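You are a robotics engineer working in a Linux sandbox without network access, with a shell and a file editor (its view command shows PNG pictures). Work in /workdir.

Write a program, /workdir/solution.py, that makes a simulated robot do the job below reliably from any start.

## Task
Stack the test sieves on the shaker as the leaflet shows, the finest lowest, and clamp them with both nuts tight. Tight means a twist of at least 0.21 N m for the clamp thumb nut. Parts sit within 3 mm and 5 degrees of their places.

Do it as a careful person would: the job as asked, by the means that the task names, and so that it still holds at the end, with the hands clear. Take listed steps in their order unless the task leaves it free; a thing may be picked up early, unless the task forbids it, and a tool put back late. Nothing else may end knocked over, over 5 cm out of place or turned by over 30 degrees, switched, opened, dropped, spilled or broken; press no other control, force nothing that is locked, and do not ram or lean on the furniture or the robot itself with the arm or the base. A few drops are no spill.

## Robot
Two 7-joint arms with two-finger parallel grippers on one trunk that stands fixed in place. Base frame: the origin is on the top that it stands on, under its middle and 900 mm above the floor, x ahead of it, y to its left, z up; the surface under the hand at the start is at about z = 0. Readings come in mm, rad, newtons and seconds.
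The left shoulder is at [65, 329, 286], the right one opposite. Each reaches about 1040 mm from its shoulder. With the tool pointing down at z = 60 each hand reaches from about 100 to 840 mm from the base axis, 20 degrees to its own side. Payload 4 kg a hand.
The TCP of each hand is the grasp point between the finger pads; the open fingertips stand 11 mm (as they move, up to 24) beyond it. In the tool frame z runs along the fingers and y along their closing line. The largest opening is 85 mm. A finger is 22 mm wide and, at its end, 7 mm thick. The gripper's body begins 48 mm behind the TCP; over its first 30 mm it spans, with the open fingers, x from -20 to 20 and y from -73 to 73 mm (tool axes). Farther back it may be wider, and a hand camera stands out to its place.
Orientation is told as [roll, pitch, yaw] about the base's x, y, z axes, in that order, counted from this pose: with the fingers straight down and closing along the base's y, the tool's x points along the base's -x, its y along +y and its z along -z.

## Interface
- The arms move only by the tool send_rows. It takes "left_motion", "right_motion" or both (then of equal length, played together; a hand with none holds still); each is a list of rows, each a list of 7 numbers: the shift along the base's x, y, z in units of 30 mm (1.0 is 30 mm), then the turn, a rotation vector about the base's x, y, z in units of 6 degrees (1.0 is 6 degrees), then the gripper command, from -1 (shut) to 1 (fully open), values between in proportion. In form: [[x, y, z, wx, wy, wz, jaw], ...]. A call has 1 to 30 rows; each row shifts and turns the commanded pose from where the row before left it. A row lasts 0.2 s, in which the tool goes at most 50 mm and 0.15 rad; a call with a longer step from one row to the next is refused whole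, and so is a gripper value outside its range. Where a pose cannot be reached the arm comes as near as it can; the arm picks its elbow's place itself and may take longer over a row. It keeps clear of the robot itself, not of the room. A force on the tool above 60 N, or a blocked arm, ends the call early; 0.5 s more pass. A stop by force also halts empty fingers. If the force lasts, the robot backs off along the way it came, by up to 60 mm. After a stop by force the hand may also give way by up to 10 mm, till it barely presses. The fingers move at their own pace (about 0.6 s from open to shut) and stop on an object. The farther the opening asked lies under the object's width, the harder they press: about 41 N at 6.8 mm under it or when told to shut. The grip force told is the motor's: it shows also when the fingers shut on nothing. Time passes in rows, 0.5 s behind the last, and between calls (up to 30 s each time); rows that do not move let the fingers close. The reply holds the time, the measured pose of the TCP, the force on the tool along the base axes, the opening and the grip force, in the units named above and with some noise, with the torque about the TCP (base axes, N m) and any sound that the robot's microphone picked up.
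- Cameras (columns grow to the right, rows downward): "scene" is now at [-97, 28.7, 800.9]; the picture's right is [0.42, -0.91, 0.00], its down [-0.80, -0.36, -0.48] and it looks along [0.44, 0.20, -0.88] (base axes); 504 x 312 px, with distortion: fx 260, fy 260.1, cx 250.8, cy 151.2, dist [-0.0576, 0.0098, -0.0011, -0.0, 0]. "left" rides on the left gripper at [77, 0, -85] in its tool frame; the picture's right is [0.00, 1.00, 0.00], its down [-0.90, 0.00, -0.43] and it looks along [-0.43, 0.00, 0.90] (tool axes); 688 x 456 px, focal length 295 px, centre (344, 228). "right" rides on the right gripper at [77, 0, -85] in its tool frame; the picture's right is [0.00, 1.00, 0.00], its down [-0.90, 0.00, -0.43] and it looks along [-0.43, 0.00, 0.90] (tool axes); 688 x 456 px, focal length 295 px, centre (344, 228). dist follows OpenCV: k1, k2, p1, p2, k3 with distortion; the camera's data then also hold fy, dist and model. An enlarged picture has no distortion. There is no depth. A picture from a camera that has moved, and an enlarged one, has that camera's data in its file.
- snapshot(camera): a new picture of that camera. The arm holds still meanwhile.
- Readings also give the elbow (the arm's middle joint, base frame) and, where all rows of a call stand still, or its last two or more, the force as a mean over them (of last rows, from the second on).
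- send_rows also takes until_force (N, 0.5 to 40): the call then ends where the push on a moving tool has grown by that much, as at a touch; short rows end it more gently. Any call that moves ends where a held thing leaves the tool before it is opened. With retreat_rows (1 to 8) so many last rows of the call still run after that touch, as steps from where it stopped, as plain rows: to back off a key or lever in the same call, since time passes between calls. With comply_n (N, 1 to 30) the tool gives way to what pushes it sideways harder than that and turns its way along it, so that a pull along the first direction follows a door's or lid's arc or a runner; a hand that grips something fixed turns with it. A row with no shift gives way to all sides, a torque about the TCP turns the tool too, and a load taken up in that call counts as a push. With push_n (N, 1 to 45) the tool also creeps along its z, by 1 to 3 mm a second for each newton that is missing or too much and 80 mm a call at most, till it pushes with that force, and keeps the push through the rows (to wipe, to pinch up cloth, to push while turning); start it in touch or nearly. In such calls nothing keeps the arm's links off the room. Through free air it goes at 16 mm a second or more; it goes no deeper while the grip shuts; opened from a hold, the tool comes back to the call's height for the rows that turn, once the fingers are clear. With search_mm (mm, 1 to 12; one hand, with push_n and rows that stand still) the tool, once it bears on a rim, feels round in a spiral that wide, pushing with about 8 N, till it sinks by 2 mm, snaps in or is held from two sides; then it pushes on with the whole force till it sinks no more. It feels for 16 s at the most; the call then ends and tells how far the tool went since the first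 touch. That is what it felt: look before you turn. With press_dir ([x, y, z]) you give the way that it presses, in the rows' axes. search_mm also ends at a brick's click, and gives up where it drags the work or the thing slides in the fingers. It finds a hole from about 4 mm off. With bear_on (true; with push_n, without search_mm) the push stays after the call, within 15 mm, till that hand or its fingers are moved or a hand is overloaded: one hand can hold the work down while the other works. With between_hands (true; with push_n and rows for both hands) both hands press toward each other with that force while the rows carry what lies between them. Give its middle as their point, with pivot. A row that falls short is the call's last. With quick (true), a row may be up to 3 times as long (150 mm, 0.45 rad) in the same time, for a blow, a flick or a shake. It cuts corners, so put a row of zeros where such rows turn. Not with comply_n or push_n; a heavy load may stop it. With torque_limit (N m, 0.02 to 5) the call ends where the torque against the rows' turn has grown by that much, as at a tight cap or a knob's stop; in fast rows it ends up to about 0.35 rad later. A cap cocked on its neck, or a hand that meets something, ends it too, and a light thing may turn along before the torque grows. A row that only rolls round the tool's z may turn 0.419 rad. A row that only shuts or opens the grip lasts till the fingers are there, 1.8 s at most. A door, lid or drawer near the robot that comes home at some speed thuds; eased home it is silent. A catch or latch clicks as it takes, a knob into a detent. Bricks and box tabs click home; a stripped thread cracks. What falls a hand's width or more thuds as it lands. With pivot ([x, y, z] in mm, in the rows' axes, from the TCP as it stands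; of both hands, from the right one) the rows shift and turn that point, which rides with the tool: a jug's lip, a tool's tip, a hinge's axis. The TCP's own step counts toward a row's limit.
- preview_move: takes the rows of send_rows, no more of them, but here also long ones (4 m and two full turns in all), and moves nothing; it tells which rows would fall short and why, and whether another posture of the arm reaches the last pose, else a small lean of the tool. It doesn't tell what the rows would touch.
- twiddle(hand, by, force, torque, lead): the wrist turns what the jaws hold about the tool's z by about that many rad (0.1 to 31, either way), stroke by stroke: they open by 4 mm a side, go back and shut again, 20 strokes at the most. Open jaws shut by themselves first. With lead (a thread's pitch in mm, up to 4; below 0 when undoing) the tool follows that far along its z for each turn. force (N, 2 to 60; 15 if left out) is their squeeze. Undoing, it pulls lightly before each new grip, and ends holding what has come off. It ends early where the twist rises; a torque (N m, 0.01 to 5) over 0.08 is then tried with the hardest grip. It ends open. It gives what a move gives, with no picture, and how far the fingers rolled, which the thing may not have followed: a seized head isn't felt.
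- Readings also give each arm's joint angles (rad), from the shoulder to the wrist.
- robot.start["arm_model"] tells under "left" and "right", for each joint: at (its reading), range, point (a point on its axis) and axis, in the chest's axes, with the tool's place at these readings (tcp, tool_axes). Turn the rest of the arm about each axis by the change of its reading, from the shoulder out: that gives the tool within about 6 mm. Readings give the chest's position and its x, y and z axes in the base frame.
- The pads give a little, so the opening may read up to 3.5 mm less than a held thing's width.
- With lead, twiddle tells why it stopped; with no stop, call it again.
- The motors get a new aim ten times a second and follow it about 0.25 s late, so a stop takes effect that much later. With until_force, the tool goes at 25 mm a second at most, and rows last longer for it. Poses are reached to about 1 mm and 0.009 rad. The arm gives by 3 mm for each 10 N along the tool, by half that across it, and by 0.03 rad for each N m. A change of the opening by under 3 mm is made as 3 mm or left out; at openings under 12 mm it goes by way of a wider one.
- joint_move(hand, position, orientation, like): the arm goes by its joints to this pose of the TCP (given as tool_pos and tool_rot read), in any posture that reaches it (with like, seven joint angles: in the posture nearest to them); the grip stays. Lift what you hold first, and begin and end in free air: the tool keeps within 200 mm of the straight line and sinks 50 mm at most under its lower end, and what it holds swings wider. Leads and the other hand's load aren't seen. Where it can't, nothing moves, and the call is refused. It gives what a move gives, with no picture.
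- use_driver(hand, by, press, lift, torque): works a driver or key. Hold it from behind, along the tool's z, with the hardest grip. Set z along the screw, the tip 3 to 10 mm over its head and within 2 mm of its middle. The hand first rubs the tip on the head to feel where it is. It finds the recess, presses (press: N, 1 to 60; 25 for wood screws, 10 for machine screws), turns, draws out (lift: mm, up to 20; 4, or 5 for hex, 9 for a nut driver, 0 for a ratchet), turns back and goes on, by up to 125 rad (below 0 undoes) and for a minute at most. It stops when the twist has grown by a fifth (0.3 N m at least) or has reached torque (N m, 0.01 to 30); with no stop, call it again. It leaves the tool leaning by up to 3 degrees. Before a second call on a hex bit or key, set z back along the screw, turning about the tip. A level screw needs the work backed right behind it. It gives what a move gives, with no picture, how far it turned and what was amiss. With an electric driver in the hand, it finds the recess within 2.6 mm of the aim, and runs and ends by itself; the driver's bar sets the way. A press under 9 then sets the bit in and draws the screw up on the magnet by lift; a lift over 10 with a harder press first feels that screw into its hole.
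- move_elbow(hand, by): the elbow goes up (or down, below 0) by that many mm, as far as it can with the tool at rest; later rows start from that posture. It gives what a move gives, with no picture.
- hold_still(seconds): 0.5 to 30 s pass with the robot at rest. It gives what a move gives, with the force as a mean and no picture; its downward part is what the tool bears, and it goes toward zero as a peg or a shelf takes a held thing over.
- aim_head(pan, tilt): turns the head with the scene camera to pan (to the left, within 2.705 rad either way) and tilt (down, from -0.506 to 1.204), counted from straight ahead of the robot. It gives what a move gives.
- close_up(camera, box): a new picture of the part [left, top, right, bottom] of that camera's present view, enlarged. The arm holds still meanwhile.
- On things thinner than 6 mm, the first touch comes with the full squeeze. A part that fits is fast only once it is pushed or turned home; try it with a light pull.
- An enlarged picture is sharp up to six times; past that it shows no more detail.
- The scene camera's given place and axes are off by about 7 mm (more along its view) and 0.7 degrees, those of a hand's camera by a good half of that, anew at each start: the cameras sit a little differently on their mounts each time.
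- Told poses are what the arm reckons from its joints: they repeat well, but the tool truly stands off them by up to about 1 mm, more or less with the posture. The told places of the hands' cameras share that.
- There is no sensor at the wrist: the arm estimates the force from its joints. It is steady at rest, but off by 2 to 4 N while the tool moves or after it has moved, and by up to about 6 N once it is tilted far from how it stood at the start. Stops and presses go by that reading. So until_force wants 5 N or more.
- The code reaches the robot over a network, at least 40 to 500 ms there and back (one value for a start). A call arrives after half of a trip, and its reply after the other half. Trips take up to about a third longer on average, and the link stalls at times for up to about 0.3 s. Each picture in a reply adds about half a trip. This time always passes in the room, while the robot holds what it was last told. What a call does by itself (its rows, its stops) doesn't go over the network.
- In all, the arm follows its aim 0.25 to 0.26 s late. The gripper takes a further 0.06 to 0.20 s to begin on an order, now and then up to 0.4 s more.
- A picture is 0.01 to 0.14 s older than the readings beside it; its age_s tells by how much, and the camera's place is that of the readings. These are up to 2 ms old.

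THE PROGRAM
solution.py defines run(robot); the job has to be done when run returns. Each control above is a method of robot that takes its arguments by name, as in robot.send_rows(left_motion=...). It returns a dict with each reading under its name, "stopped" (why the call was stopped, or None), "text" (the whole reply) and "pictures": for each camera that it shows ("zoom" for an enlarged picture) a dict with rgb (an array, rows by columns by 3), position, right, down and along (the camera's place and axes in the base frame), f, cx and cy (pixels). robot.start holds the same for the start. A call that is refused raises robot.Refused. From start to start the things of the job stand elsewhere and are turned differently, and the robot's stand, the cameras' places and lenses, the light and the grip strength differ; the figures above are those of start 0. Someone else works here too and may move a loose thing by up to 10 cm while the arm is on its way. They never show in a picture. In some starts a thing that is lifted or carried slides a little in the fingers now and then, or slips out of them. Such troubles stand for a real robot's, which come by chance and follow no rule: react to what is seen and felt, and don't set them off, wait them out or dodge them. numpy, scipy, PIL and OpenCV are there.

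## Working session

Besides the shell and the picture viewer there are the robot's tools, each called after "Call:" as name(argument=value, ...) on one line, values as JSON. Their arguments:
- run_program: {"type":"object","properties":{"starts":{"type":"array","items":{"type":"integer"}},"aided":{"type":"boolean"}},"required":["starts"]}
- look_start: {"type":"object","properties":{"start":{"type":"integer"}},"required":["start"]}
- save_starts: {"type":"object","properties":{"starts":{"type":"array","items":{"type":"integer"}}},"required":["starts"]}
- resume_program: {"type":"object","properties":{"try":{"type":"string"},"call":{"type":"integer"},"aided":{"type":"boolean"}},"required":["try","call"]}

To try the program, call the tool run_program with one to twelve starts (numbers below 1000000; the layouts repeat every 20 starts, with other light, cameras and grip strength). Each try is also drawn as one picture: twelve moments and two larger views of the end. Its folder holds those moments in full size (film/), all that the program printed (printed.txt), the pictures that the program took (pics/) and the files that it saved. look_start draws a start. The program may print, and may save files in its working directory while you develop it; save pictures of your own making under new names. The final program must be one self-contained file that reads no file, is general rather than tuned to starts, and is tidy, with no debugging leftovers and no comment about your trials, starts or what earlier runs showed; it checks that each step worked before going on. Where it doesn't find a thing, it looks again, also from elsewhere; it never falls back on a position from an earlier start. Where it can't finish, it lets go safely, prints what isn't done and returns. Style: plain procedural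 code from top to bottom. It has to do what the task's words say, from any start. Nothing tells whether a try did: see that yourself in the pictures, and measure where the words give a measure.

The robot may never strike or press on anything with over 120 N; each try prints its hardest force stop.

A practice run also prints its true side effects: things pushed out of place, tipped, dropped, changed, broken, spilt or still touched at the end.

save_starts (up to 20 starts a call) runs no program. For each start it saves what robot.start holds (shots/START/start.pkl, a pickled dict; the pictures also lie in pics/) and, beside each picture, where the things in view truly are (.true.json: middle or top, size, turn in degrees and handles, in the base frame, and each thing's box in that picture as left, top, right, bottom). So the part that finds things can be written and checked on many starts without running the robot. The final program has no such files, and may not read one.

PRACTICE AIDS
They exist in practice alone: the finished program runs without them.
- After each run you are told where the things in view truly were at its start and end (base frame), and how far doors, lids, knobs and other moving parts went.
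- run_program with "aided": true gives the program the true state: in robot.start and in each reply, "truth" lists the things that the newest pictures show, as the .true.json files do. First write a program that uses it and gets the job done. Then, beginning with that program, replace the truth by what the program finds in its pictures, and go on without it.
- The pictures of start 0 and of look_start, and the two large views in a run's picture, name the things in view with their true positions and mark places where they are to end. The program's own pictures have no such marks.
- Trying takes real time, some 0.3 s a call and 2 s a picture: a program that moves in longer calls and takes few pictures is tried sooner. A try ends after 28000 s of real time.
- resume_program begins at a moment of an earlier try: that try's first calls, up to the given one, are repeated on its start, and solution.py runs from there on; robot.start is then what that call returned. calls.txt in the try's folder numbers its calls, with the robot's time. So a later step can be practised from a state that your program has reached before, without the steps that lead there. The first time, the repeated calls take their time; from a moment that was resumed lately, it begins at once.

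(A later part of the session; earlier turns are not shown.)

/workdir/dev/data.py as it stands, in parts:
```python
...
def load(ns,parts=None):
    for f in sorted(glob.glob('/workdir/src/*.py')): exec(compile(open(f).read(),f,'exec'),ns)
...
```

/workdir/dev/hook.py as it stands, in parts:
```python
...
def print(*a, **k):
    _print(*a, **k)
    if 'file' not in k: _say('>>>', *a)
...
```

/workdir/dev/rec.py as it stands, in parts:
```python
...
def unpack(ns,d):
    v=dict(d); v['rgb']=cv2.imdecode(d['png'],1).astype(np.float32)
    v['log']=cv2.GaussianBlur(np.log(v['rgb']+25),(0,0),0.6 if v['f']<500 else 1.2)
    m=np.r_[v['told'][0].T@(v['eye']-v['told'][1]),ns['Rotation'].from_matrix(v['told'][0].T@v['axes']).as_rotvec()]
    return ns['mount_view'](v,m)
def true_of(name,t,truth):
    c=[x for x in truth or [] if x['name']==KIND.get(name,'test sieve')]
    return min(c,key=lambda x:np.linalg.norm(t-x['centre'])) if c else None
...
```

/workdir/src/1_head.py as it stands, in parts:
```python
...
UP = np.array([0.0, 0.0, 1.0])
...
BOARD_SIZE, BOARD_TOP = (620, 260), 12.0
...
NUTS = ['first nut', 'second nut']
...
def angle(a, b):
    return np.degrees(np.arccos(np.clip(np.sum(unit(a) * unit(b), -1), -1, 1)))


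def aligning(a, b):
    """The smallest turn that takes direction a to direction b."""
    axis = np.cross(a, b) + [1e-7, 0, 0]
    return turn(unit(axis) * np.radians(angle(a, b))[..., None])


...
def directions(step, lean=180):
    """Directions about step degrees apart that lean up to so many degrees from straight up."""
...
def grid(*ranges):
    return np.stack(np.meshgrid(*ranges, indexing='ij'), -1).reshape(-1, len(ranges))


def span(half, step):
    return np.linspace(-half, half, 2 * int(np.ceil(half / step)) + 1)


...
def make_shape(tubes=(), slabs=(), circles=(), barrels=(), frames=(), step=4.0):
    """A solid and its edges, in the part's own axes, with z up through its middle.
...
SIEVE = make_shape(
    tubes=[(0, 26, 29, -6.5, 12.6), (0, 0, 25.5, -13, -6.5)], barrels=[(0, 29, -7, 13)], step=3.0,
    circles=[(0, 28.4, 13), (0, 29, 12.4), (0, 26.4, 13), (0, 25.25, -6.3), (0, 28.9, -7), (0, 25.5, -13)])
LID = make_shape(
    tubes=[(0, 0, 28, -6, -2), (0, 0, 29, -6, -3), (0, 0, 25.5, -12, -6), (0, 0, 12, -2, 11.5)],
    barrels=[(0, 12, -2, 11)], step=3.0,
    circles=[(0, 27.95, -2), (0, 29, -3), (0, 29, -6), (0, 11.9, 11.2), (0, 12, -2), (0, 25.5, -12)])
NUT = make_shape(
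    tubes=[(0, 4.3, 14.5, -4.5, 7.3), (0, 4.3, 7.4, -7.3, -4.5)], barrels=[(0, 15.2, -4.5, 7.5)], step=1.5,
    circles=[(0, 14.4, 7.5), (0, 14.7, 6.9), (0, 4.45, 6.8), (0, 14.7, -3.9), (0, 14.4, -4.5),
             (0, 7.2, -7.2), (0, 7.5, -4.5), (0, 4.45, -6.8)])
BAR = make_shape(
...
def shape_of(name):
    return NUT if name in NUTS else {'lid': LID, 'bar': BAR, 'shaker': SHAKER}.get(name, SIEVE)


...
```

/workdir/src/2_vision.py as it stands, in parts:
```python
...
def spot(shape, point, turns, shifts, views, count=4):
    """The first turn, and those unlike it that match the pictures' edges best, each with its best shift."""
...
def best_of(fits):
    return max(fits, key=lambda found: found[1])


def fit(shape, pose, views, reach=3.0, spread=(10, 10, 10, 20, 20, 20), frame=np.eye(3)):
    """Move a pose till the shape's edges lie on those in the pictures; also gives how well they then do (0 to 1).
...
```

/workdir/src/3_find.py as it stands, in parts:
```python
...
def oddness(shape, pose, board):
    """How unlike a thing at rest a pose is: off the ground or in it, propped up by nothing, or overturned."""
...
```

View /tmp/m.png

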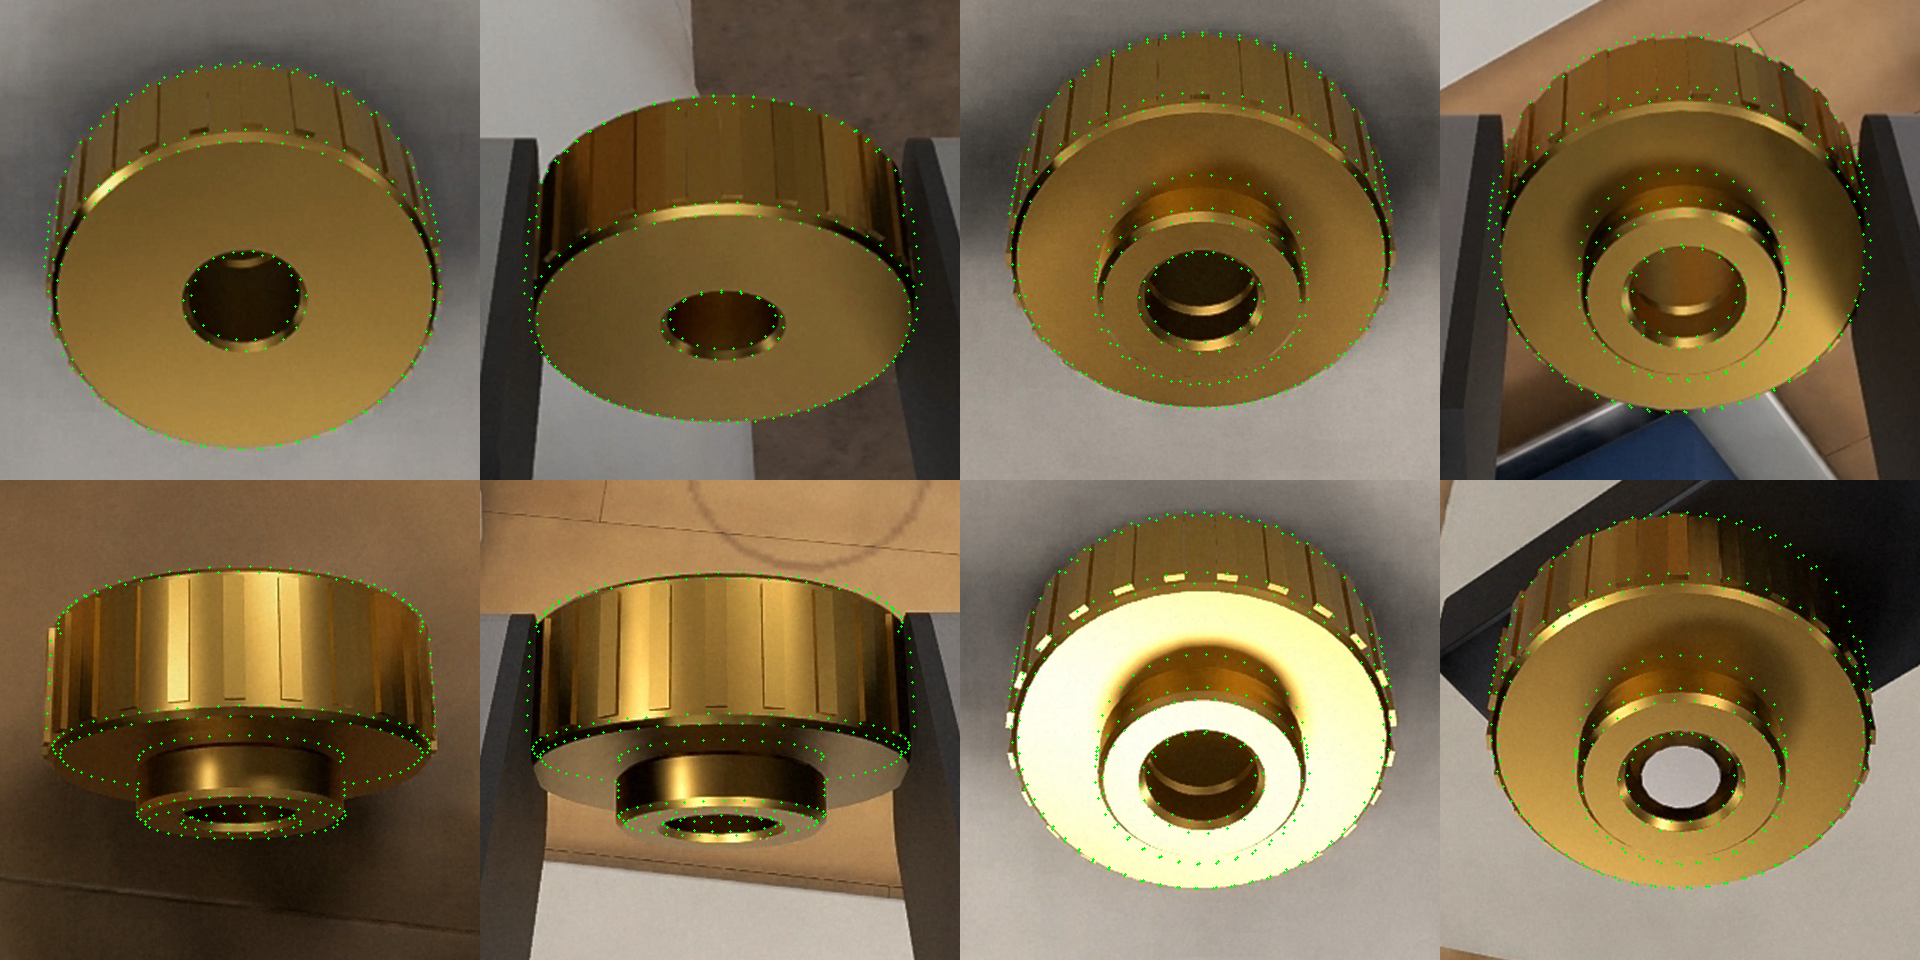

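```bash
cd /workdir; sed -i 's/^S=mk()/S=mk(12,4,8,0.6,4.2,4.8,15)/' /tmp/b.py; python3 /tmp/b.py
```

```text
74 0.62 [ 246.24 -109.1    18.68] 0.8984925751080204
72 0.56 [182.08 266.37 306.69] 1.4838992917479392
76 0.69 [ 312.42 -119.92   18.48] 179.3834241347241
79 0.69 [ 308.15 -121.26  308.83] 179.2001617470014
84 0.55 [ 136.69 -274.96    9.8 ] 91.07026982064242
85 0.58 [ 198.14 -187.99  312.91] 90.93052295168216
87 0.75 [ 250.13 -110.06   18.52] 179.17256926897556
93 0.67 [389.08  79.44 227.67] 179.69523940773945
```

View /tmp/m.png

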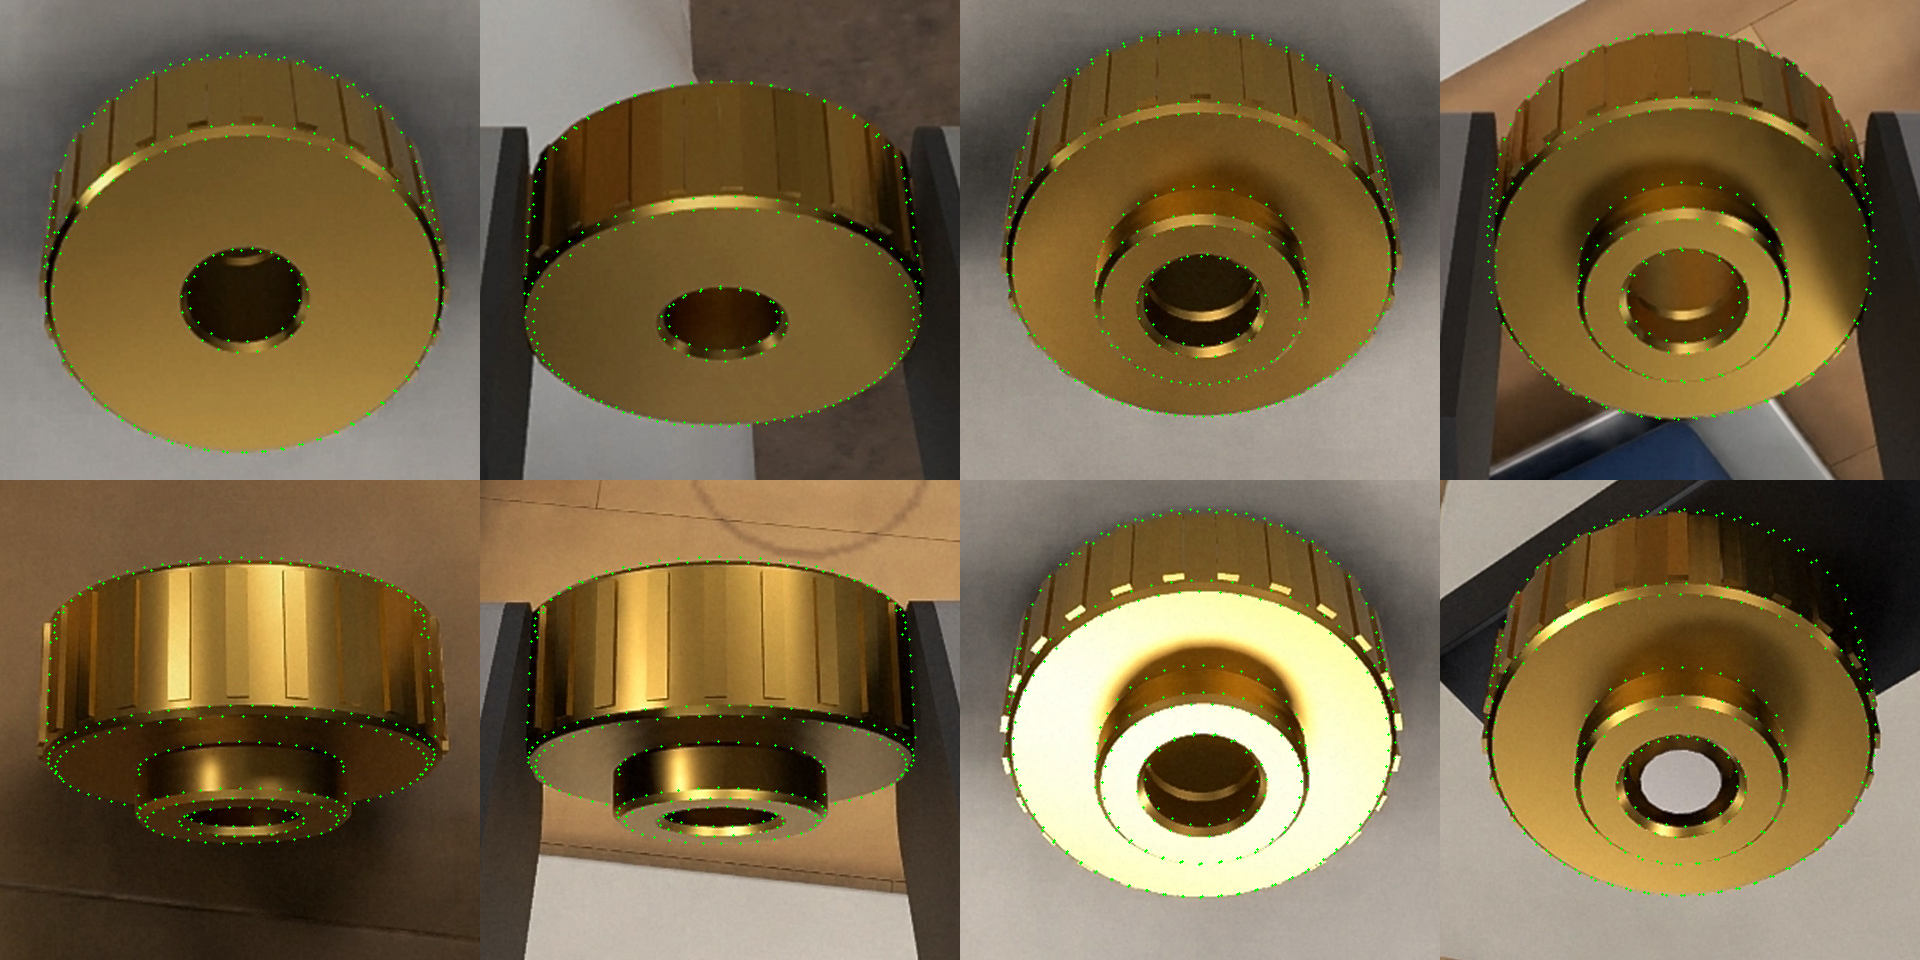

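```bash
cd /workdir; ls -d runs/*/ | tr '\n' ' '; cat > /tmp/c.py <<'E'
import sys; sys.path.insert(0,'/workdir/dev')
from rec import *
load(globals())
out=[]
for f in sorted(glob.glob('runs/02[0-9]_*/rec.pkl')):
    D=pickle.load(open(f,'rb'))
    for k,r in enumerate(D['rec']):
        if r['name'] in NUTS and r['fn'] in('inspect','pick','measure_held') and r['views']:
            vs=r['views'][-2:] if r['fn']=='inspect' else r['views'][-1:]
            T=true_of(r['name'],r['pose'][1],vs[-1]['truth'])
            if T and np.linalg.norm(T['centre']-r['pose'][1])<12 and 'tool' in vs[-1]:
                out.append({'id':f.split('/')[1]+'#%d'%k,'fn':r['fn'],'views':vs,'pose':r['pose'],'T':T,'board':r['w']['board'],'w':r['w']})
pickle.dump(out,open('/tmp/nuts.pkl','wb')); print(len(out))
import collections; print(collections.Counter((o['fn'],round(o['T'].get('tilt',0)/30)*30) for o in out))
E
python3 /tmp/c.py
```

```text
runs/002_start2/ runs/003_start2/ runs/004_start2/ runs/005_start2/ runs/006_start0/ runs/006_start2/ runs/007_start2/ runs/008_start2/ runs/009_start2/ runs/010_start20/ runs/010_start21/ runs/010_start23/ runs/010_start24/ runs/010_start25/ runs/010_start26/ runs/010_start27/ runs/010_start31/ runs/010_start32/ runs/010_start35/ runs/010_start38/ runs/010_start39/ runs/011_start20/ runs/011_start23/ runs/011_start38/ runs/012_start20/ runs/013_start20/ runs/014_start40/ runs/014_start41/ runs/014_start42/ runs/014_start43/ runs/014_start44/ runs/014_start45/ runs/014_start46/ runs/014_start47/ runs/014_start48/ runs/014_start49/ runs/015_start51/ runs/015_start58/ runs/016_start60/ runs/016_start61/ runs/016_start63/ runs/016_start66/ runs/017_start66/ runs/018_start62/ runs/018_start64/ runs/018_start65/ runs/018_start67/ runs/018_start68/ runs/018_start69/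 runs/018_start70/ runs/018_start71/ runs/018_start72/ runs/018_start73/ runs/019_start73/ runs/021_start72/ runs/022_start68/ runs/023_start68/ runs/023_start69/ runs/023_start72/ runs/023_start73/ runs/024_start74/ runs/024_start75/ runs/024_start76/ runs/024_start77/ runs/024_start78/ runs/024_start79/ 133
Counter({('measure_held', 0): 59, ('inspect', 0): 20, ('pick', 0): 20, ('measure_held', 180): 15, ('inspect', 180): 7, ('pick', 180): 6, ('inspect', 30): 1, ('pick', 30): 1, ('measure_held', 30): 1, ('inspect', 90): 1, ('pick', 90): 1, ('measure_held', 90): 1})
```

```bash
cd /workdir; cat > /tmp/d.py <<'E'
import sys; sys.path.insert(0,'/workdir/dev')
from rec import *
load(globals())
O=pickle.load(open('/tmp/nuts.pkl','rb'))
for o in O:
    o['V']=[unpack(globals(),d) for d in o['views']]
    if o['fn']=='measure_held': o['V'][0]['free'][:]=1
FL=np.diag([1.,-1,-1])
def mk(rim=14.7,face=14.3,r=8.0,c=0.6,h=4.2,hc=4.7,side=15.2,holes=1):
    top,lo,bot=8,-4,-8
    H=[(0,hc,top),(0,h,top-c),(0,hc,bot),(0,h,bot+c)] if holes==2 else [(0,4.45,top-0.3),(0,4.45,bot+0.3)]
    return make_shape(tubes=[(0,4.3,rim-0.2,lo,top-0.2),(0,4.3,r-0.2,bot+0.2,lo)],barrels=[(0,side,lo,top)],step=1.5,
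       circles=[(0,face,top),(0,rim,top-c),(0,rim,lo+c),(0,face,lo),(0,r,lo),(0,r,bot+c),(0,r-c,bot)]+H)
for nm,S in eval(sys.argv[1]):
    rows=[]
    for o in O:
        Rr,t=o['pose']; T=o['T']; tt=T.get('tilt',0)
        if 45<tt<135: continue
        if Rr[2,2]<0: Rr=Rr@FL; t=t-3*UP
        a=best_of(fit(S,(Rr,t+u*UP),o['V'],2.5) for u in (0,))
        b=best_of(fit(S,(a[0][0]@FL,a[0][1]+u*a[0][0][:,2]),o['V'],2.5) for u in (4,))
        g,bad=(a,b) if tt<90 else (b,a)
        rows.append((['inspect','pick','measure_held'].index(o['fn']),tt>90,g[1],g[1]-bad[1],*(g[0][1]-T['centre']),abs(angle(g[0][0][:,2],UP)-tt)))
    A=np.array(rows,float); print(nm)
    for f in range(3):
        for fl in (0,1):
            B=A[(A[:,0]==f)&(A[:,1]==fl)]
            print('  ',f,fl,len(B),'q %.2f min %.2f margin %.2f min %.2f  dz %.2f sd %.2f  dxy %.2f  tilt %.2f'%(B[:,2].mean(),B[:,2].min(),B[:,3].mean(),B[:,3].min(),B[:,6].mean(),B[:,6].std(),np.hypot(B[:,4],B[:,5]).mean(),B[:,7].mean()))
E
python3 /tmp/d.py "[('old',NUT),('a',mk()),('h2',mk(holes=2))]" & python3 /tmp/d.py "[('15',mk(15,14.4)),('14.8',mk(14.8,14.3)),('14.7/14.2',mk(14.7,14.2))]" > /tmp/o2; wait; cat /tmp/o2
```

```text
old
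   0 0 21 q 0.49 min 0.31 margin 0.07 min -0.02  dz -0.93 sd 1.02  dxy 0.94  tilt 1.97
   0 1 7 q 0.47 min 0.43 margin 0.07 min 0.02  dz -0.81 sd 0.55  dxy 0.60  tilt 2.53
   1 0 21 q 0.62 min 0.55 margin 0.09 min 0.06  dz -1.00 sd 0.94  dxy 1.11  tilt 1.02
   1 1 6 q 0.62 min 0.56 margin -0.01 min -0.09  dz -0.25 sd 0.31  dxy 1.10  tilt 1.11
   2 0 60 q 0.63 min 0.33 margin 0.09 min -0.16  dz -0.56 sd 1.14  dxy 1.20  tilt 0.86
   2 1 15 q 0.62 min 0.53 margin 0.00 min -0.06  dz -0.29 sd 1.01  dxy 1.19  tilt 1.03
a
   0 0 21 q 0.42 min 0.24 margin 0.09 min -0.00  dz -1.49 sd 1.08  dxy 0.92  tilt 1.99
   0 1 7 q 0.47 min 0.41 margin 0.11 min 0.06  dz -0.75 sd 0.50  dxy 0.63  tilt 2.11
   1 0 21 q 0.56 min 0.49 margin 0.11 min 0.03  dz -1.38 sd 1.13  dxy 1.25  tilt 1.29
   1 1 6 q 0.70 min 0.61 margin 0.15 min 0.07  dz -0.43 sd 0.46  dxy 0.99  tilt 0.78
   2 0 60 q 0.58 min 0.50 margin 0.11 min 0.02  dz -0.95 sd 1.20  dxy 1.26  tilt 0.91
   2 1 15 q 0.71 min 0.59 margin 0.13 min 0.07  dz 0.33 sd 0.50  dxy 1.18  tilt 0.90
h2
   0 0 21 q 0.43 min 0.28 margin 0.11 min 0.05  dz -1.42 sd 1.02  dxy 0.91  tilt 1.88
   0 1 7 q 0.47 min 0.35 margin 0.11 min 0.04  dz -0.80 sd 0.49  dxy 0.60  tilt 1.37
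   1 0 21 q 0.56 min 0.39 margin 0.14 min -0.03  dz -1.75 sd 1.13  dxy 1.28  tilt 1.09
   1 1 6 q 0.72 min 0.68 margin 0.17 min 0.10  dz -0.23 sd 0.36  dxy 0.91  tilt 0.76
   2 0 60 q 0.58 min 0.40 margin 0.14 min -0.03  dz -1.20 sd 1.09  dxy 1.32  tilt 0.95
   2 1 15 q 0.71 min 0.61 margin 0.16 min 0.11  dz 0.44 sd 0.84  dxy 1.28  tilt 0.93
15
   0 0 21 q 0.47 min 0.38 margin 0.11 min 0.06  dz -1.58 sd 0.97  dxy 0.86  tilt 1.19
   0 1 7 q 0.56 min 0.48 margin 0.12 min 0.01  dz -1.09 sd 0.49  dxy 0.63  tilt 0.61
   1 0 21 q 0.54 min 0.36 margin 0.11 min -0.03  dz -2.75 sd 1.01  dxy 1.60  tilt 1.13
   1 1 6 q 0.69 min 0.60 margin 0.10 min 0.03  dz -1.48 sd 0.48  dxy 0.81  tilt 0.68
   2 0 60 q 0.57 min 0.52 margin 0.11 min 0.05  dz -2.01 sd 0.96  dxy 1.52  tilt 0.92
   2 1 15 q 0.69 min 0.63 margin 0.13 min 0.09  dz -0.94 sd 0.36  dxy 0.70  tilt 0.66
14.8
   0 0 21 q 0.43 min 0.26 margin 0.09 min -0.00  dz -1.50 sd 1.04  dxy 0.88  tilt 1.53
   0 1 7 q 0.46 min 0.41 margin 0.09 min 0.05  dz -0.88 sd 0.44  dxy 0.63  tilt 1.42
   1 0 21 q 0.55 min 0.39 margin 0.12 min -0.00  dz -1.89 sd 1.00  dxy 1.22  tilt 1.18
   1 1 6 q 0.70 min 0.65 margin 0.12 min 0.07  dz -0.89 sd 0.71  dxy 0.85  tilt 0.72
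   2 0 60 q 0.57 min 0.46 margin 0.10 min 0.01  dz -1.31 sd 1.03  dxy 1.29  tilt 0.91
   2 1 15 q 0.70 min 0.62 margin 0.13 min 0.10  dz -0.02 sd 0.33  dxy 0.97  tilt 0.81
14.7/14.2
   0 0 21 q 0.39 min 0.23 margin 0.08 min -0.01  dz -1.47 sd 1.07  dxy 0.88  tilt 1.83
   0 1 7 q 0.45 min 0.41 margin 0.12 min 0.09  dz -0.72 sd 0.57  dxy 0.63  tilt 1.79
   1 0 21 q 0.53 min 0.30 margin 0.10 min 0.00  dz -1.56 sd 1.22  dxy 1.23  tilt 1.31
   1 1 6 q 0.69 min 0.66 margin 0.15 min 0.05  dz -0.29 sd 0.86  dxy 0.92  tilt 0.73
   2 0 60 q 0.57 min 0.49 margin 0.10 min 0.01  dz -0.77 sd 1.22  dxy 1.28  tilt 0.93
   2 1 15 q 0.69 min 0.61 margin 0.13 min 0.10  dz 0.60 sd 0.46  dxy 1.34  tilt 0.85
```

```bash
cd /workdir; grep -h "true tilt" runs/0[12]*/log.txt | awk '{for(i=1;i<=NF;i++) if($i=="tilt" && $(i-1)=="true" && $(i+1)>40 && $3=="inspect") print}' | grep -v "nut" | cut -c1-150 | head -20
python3 - <<'E'
import re
s=open('/tmp/d.py').read()
s=s.replace("def mk(rim=14.7,face=14.3,r=8.0,c=0.6,h=4.2,hc=4.7,side=15.2,holes=1):","def mk(rim=14.7,face=14.4,r=8.0,c=0.6,h=4.2,hc=4.7,side=15.2,holes=1,d=0.7):").replace("[(0,4.45,top-0.3),(0,4.45,bot+0.3)]","[(0,4.45,top-d),(0,4.45,bot+d)]")
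open('/tmp/d.py','w').write(s)
E
python3 /tmp/d.py "[('a',mk()),('d.3',mk(d=0.3)),('14.85',mk(14.85))]" & python3 /tmp/d.py "[('15',mk(15)),('15h2',mk(15,holes=2)),('15h2b',mk(15,holes=2,hc=4.8,h=4.2,side=15.3))]" > /tmp/o2; wait; cat /tmp/o2
```

```text
   402 c197 inspect 200 um sieve #9 q 0.46 at [401.4 146.3  41. ] tilt 89.1 err [-0.6 -0.7 -0. ] true tilt 90
a
   0 0 21 q 0.46 min 0.28 margin 0.10 min -0.03  dz -1.45 sd 1.01  dxy 0.93  tilt 1.70
   0 1 7 q 0.51 min 0.47 margin 0.15 min 0.05  dz -0.73 sd 0.53  dxy 0.61  tilt 1.58
   1 0 21 q 0.58 min 0.50 margin 0.12 min 0.07  dz -1.61 sd 0.89  dxy 1.07  tilt 0.98
   1 1 6 q 0.72 min 0.68 margin 0.13 min 0.07  dz -0.37 sd 0.56  dxy 0.82  tilt 0.62
   2 0 60 q 0.60 min 0.46 margin 0.12 min 0.05  dz -1.04 sd 0.95  dxy 1.14  tilt 0.87
   2 1 15 q 0.71 min 0.55 margin 0.12 min -0.01  dz 0.41 sd 0.95  dxy 1.30  tilt 0.78
d.3
   0 0 21 q 0.45 min 0.28 margin 0.10 min -0.02  dz -1.46 sd 1.04  dxy 0.93  tilt 1.86
   0 1 7 q 0.46 min 0.28 margin 0.08 min -0.04  dz -0.80 sd 0.60  dxy 0.64  tilt 1.66
   1 0 21 q 0.57 min 0.50 margin 0.11 min 0.02  dz -1.66 sd 0.95  dxy 1.16  tilt 1.28
   1 1 6 q 0.71 min 0.66 margin 0.11 min 0.07  dz -0.40 sd 0.70  dxy 0.79  tilt 0.81
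   2 0 60 q 0.58 min 0.50 margin 0.11 min 0.01  dz -1.23 sd 1.05  dxy 1.24  tilt 0.92
   2 1 15 q 0.70 min 0.57 margin 0.12 min 0.03  dz 0.28 sd 0.72  dxy 1.18  tilt 0.95
14.85
   0 0 21 q 0.47 min 0.20 margin 0.11 min -0.06  dz -1.48 sd 0.99  dxy 0.88  tilt 1.26
   0 1 7 q 0.52 min 0.45 margin 0.12 min 0.09  dz -0.88 sd 0.49  dxy 0.62  tilt 1.36
   1 0 21 q 0.56 min 0.36 margin 0.13 min -0.05  dz -2.07 sd 1.10  dxy 1.34  tilt 0.90
   1 1 6 q 0.70 min 0.63 margin 0.15 min 0.08  dz -1.23 sd 0.65  dxy 0.82  tilt 0.49
   2 0 60 q 0.59 min 0.48 margin 0.12 min -0.01  dz -1.54 sd 0.90  dxy 1.28  tilt 0.84
   2 1 15 q 0.71 min 0.62 margin 0.13 min 0.08  dz -0.43 sd 0.43  dxy 0.82  tilt 0.63
15
   0 0 21 q 0.48 min 0.38 margin 0.12 min 0.03  dz -1.53 sd 0.91  dxy 0.85  tilt 0.85
   0 1 7 q 0.58 min 0.54 margin 0.14 min 0.12  dz -1.05 sd 0.51  dxy 0.63  tilt 0.66
   1 0 21 q 0.56 min 0.33 margin 0.11 min 0.01  dz -2.54 sd 1.06  dxy 1.47  tilt 0.99
   1 1 6 q 0.72 min 0.68 margin 0.13 min 0.08  dz -1.09 sd 0.50  dxy 0.60  tilt 0.53
   2 0 60 q 0.59 min 0.52 margin 0.12 min 0.08  dz -1.87 sd 0.88  dxy 1.40  tilt 0.84
   2 1 15 q 0.70 min 0.65 margin 0.14 min 0.10  dz -0.84 sd 0.40  dxy 0.69  tilt 0.54
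15h2
   0 0 21 q 0.49 min 0.39 margin 0.14 min 0.10  dz -1.54 sd 0.90  dxy 0.85  tilt 1.07
   0 1 7 q 0.57 min 0.53 margin 0.14 min 0.11  dz -1.05 sd 0.47  dxy 0.62  tilt 0.52
   1 0 21 q 0.54 min 0.31 margin 0.16 min -0.03  dz -2.70 sd 1.25  dxy 1.71  tilt 1.07
   1 1 6 q 0.71 min 0.66 margin 0.14 min 0.07  dz -1.22 sd 0.37  dxy 0.69  tilt 0.61
   2 0 60 q 0.58 min 0.51 margin 0.14 min 0.07  dz -2.04 sd 0.91  dxy 1.48  tilt 0.92
   2 1 15 q 0.69 min 0.63 margin 0.18 min 0.09  dz -0.86 sd 0.47  dxy 0.73  tilt 0.66
15h2b
   0 0 21 q 0.49 min 0.39 margin 0.14 min 0.09  dz -1.51 sd 0.91  dxy 0.86  tilt 1.06
   0 1 7 q 0.53 min 0.36 margin 0.11 min -0.09  dz -1.00 sd 0.48  dxy 0.62  tilt 0.50
   1 0 21 q 0.54 min 0.31 margin 0.15 min -0.02  dz -2.27 sd 2.29  dxy 1.76  tilt 1.09
   1 1 6 q 0.71 min 0.65 margin 0.14 min 0.09  dz -1.29 sd 0.29  dxy 0.69  tilt 0.55
   2 0 60 q 0.58 min 0.52 margin 0.15 min 0.08  dz -2.07 sd 0.87  dxy 1.48  tilt 0.92
   2 1 15 q 0.69 min 0.62 margin 0.19 min 0.10  dz -0.85 sd 0.42  dxy 0.66  tilt 0.69
```

```bash
cd /workdir; cp -r src /tmp/src_v3; python3 - <<'E'
def sub(f,a,b):
    s=open(f).read(); assert s.count(a)==1,(f,a,s.count(a)); open(f,'w').write(s.replace(a,b))
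sub('src/1_head.py',"""    tubes=[(0, 4.3, 14.5, -4.5, 7.3), (0, 4.3, 7.4, -7.3, -4.5)], barrels=[(0, 15.2, -4.5, 7.5)], step=1.5,
    circles=[(0, 14.4, 7.5), (0, 14.7, 6.9), (0, 4.45, 6.8), (0, 14.7, -3.9), (0, 14.4, -4.5),
             (0, 7.2, -7.2), (0, 7.5, -4.5), (0, 4.45, -6.8)])""","""    tubes=[(0, 4.3, 14.5, -4, 7.8), (0, 4.3, 7.8, -7.8, -4)], barrels=[(0, 15.2, -4, 8)], step=1.5,
    circles=[(0, 14.4, 8), (0, 14.7, 7.4), (0, 4.45, 7.3), (0, 14.7, -3.4), (0, 14.4, -4),
             (0, 8, -4), (0, 8, -7.4), (0, 7.4, -8), (0, 4.45, -7.3)])""")
E
cat > /tmp/e.py <<'E'
import sys; sys.path.insert(0,'/workdir/dev')
from rec import *
load(globals())
fs=sorted(glob.glob('runs/02[0-9]_*/rec.pkl'))[int(sys.argv[1])::2]
def twin(shape,pose): 
    R,t=pose; return R*[1,-1,-1], t+2*{id(NUT):2,id(SIEVE):3,id(LID):-4.5}[id(shape)]*R[:,2]
for f in fs:
    D=pickle.load(open(f,'rb'))
    for k,r in enumerate(D['rec']):
        if r['fn'] in('inspect','pick') and r['name']!='bar' and r['views']:
            vs=r['views'][-2:] if r['fn']=='inspect' else r['views'][-1:]
            T=true_of(r['name'],r['pose'][1],vs[-1]['truth'])
            if not T or np.linalg.norm(T['centre']-r['pose'][1])>12: continue
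            V=[unpack(globals(),d) for d in vs]; S=shape_of(r['name']); tt=T.get('tilt',0)
            if r['fn']=='pick':
                a=fit(S,r['pose'],V,3,(3,3,3,4,4,4)); b=fit(S,twin(S,a[0]),V,3,(3,3,3,4,4,4))
                print(f.split('/')[1],k,'pick',r['name'].replace(' ','_'),tt,'%.0f'%angle(a[0][0][:,2],UP),'%.2f %.2f %.2f'%(a[1],b[1],a[1]-b[1]),flush=True); continue
            board=r['w']['board']; point=r['w']['things'][r['name']][1]
            turns=aligning(UP,directions(15)); steps=span(14,S['size']/22)
            standing = np.array([0, BOARD_TOP]) - S['points'][:, 2].min() - point[2]
            starts=spot(S,point,turns,grid(steps,steps,steps),V)
            if abs(standing).min()<20: starts+=spot(S,point,turns[:1],grid(steps,steps,standing),V,0)
            F=[fit(S,p,V,2.5,(10,10,10,20,20,20),p[0]) for p in starts]
            F.append(fit(S,twin(S,best_of(F)[0]),V,2.5))
            F=[(p,q-oddness(S,p,board)+0.17*(angle(p[0][:,2],UP)>120)) for p,q in F]
            up=max([q for p,q in F if p[0][2,2]>0]+[0]); dn=max([q for p,q in F if p[0][2,2]<=0]+[0])
            print(f.split('/')[1],k,'inspect',r['name'].replace(' ','_'),tt,0,'%.2f %.2f %.2f'%(up,dn,up-dn),flush=True)
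E
python3 /tmp/e.py 0 > /tmp/o1 & python3 /tmp/e.py 1 > /tmp/o2; wait; cat /tmp/o1 /tmp/o2 > /tmp/o3; python3 - <<'E'
import collections,numpy as np
G=collections.defaultdict(list)
for l in open('/tmp/o3'):
    a=l.split(); kind='sieve' if 'sieve' in a[3] else 'nut' if 'nut' in a[3] else a[3]
    G[a[2],kind,round(float(a[4])/90)].append(float(a[-1]))
for k in sorted(G): print(k,len(G[k]),sorted(G[k])[:8],'..',np.median(G[k]))
E
```

```text
('inspect', 'lid', 0) 12 [0.24, 0.3, 0.31, 0.32, 0.32, 0.33, 0.35, 0.36] .. 0.33999999999999997
('inspect', 'nut', 0) 21 [-0.03, 0.06, 0.07, 0.07, 0.08, 0.08, 0.09, 0.1] .. 0.11
('inspect', 'nut', 1) 1 [0.07] .. 0.07
('inspect', 'nut', 2) 7 [-0.16, -0.16, -0.15, -0.14, -0.12, -0.09, -0.07] .. -0.14
('inspect', 'pan', 0) 14 [0.06, 0.07, 0.08, 0.12, 0.12, 0.13, 0.13, 0.13] .. 0.13
('inspect', 'sieve', 0) 70 [0.13, 0.16, 0.16, 0.17, 0.17, 0.18, 0.18, 0.18] .. 0.24
('pick', 'lid', 0) 12 [0.21, 0.24, 0.24, 0.25, 0.25, 0.25, 0.25, 0.26] .. 0.25
('pick', 'nut', 0) 21 [0.06, 0.09, 0.1, 0.11, 0.11, 0.11, 0.12, 0.12] .. 0.12
('pick', 'nut', 1) 1 [-0.18] .. -0.18
('pick', 'nut', 2) 6 [-0.16, -0.14, -0.14, -0.12, -0.1, -0.08] .. -0.13
('pick', 'pan', 0) 13 [0.11, 0.13, 0.15, 0.17, 0.17, 0.18, 0.18, 0.19] .. 0.18
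('pick', 'sieve', 0) 66 [0.17, 0.18, 0.18, 0.2, 0.2, 0.2, 0.2, 0.2] .. 0.25
```

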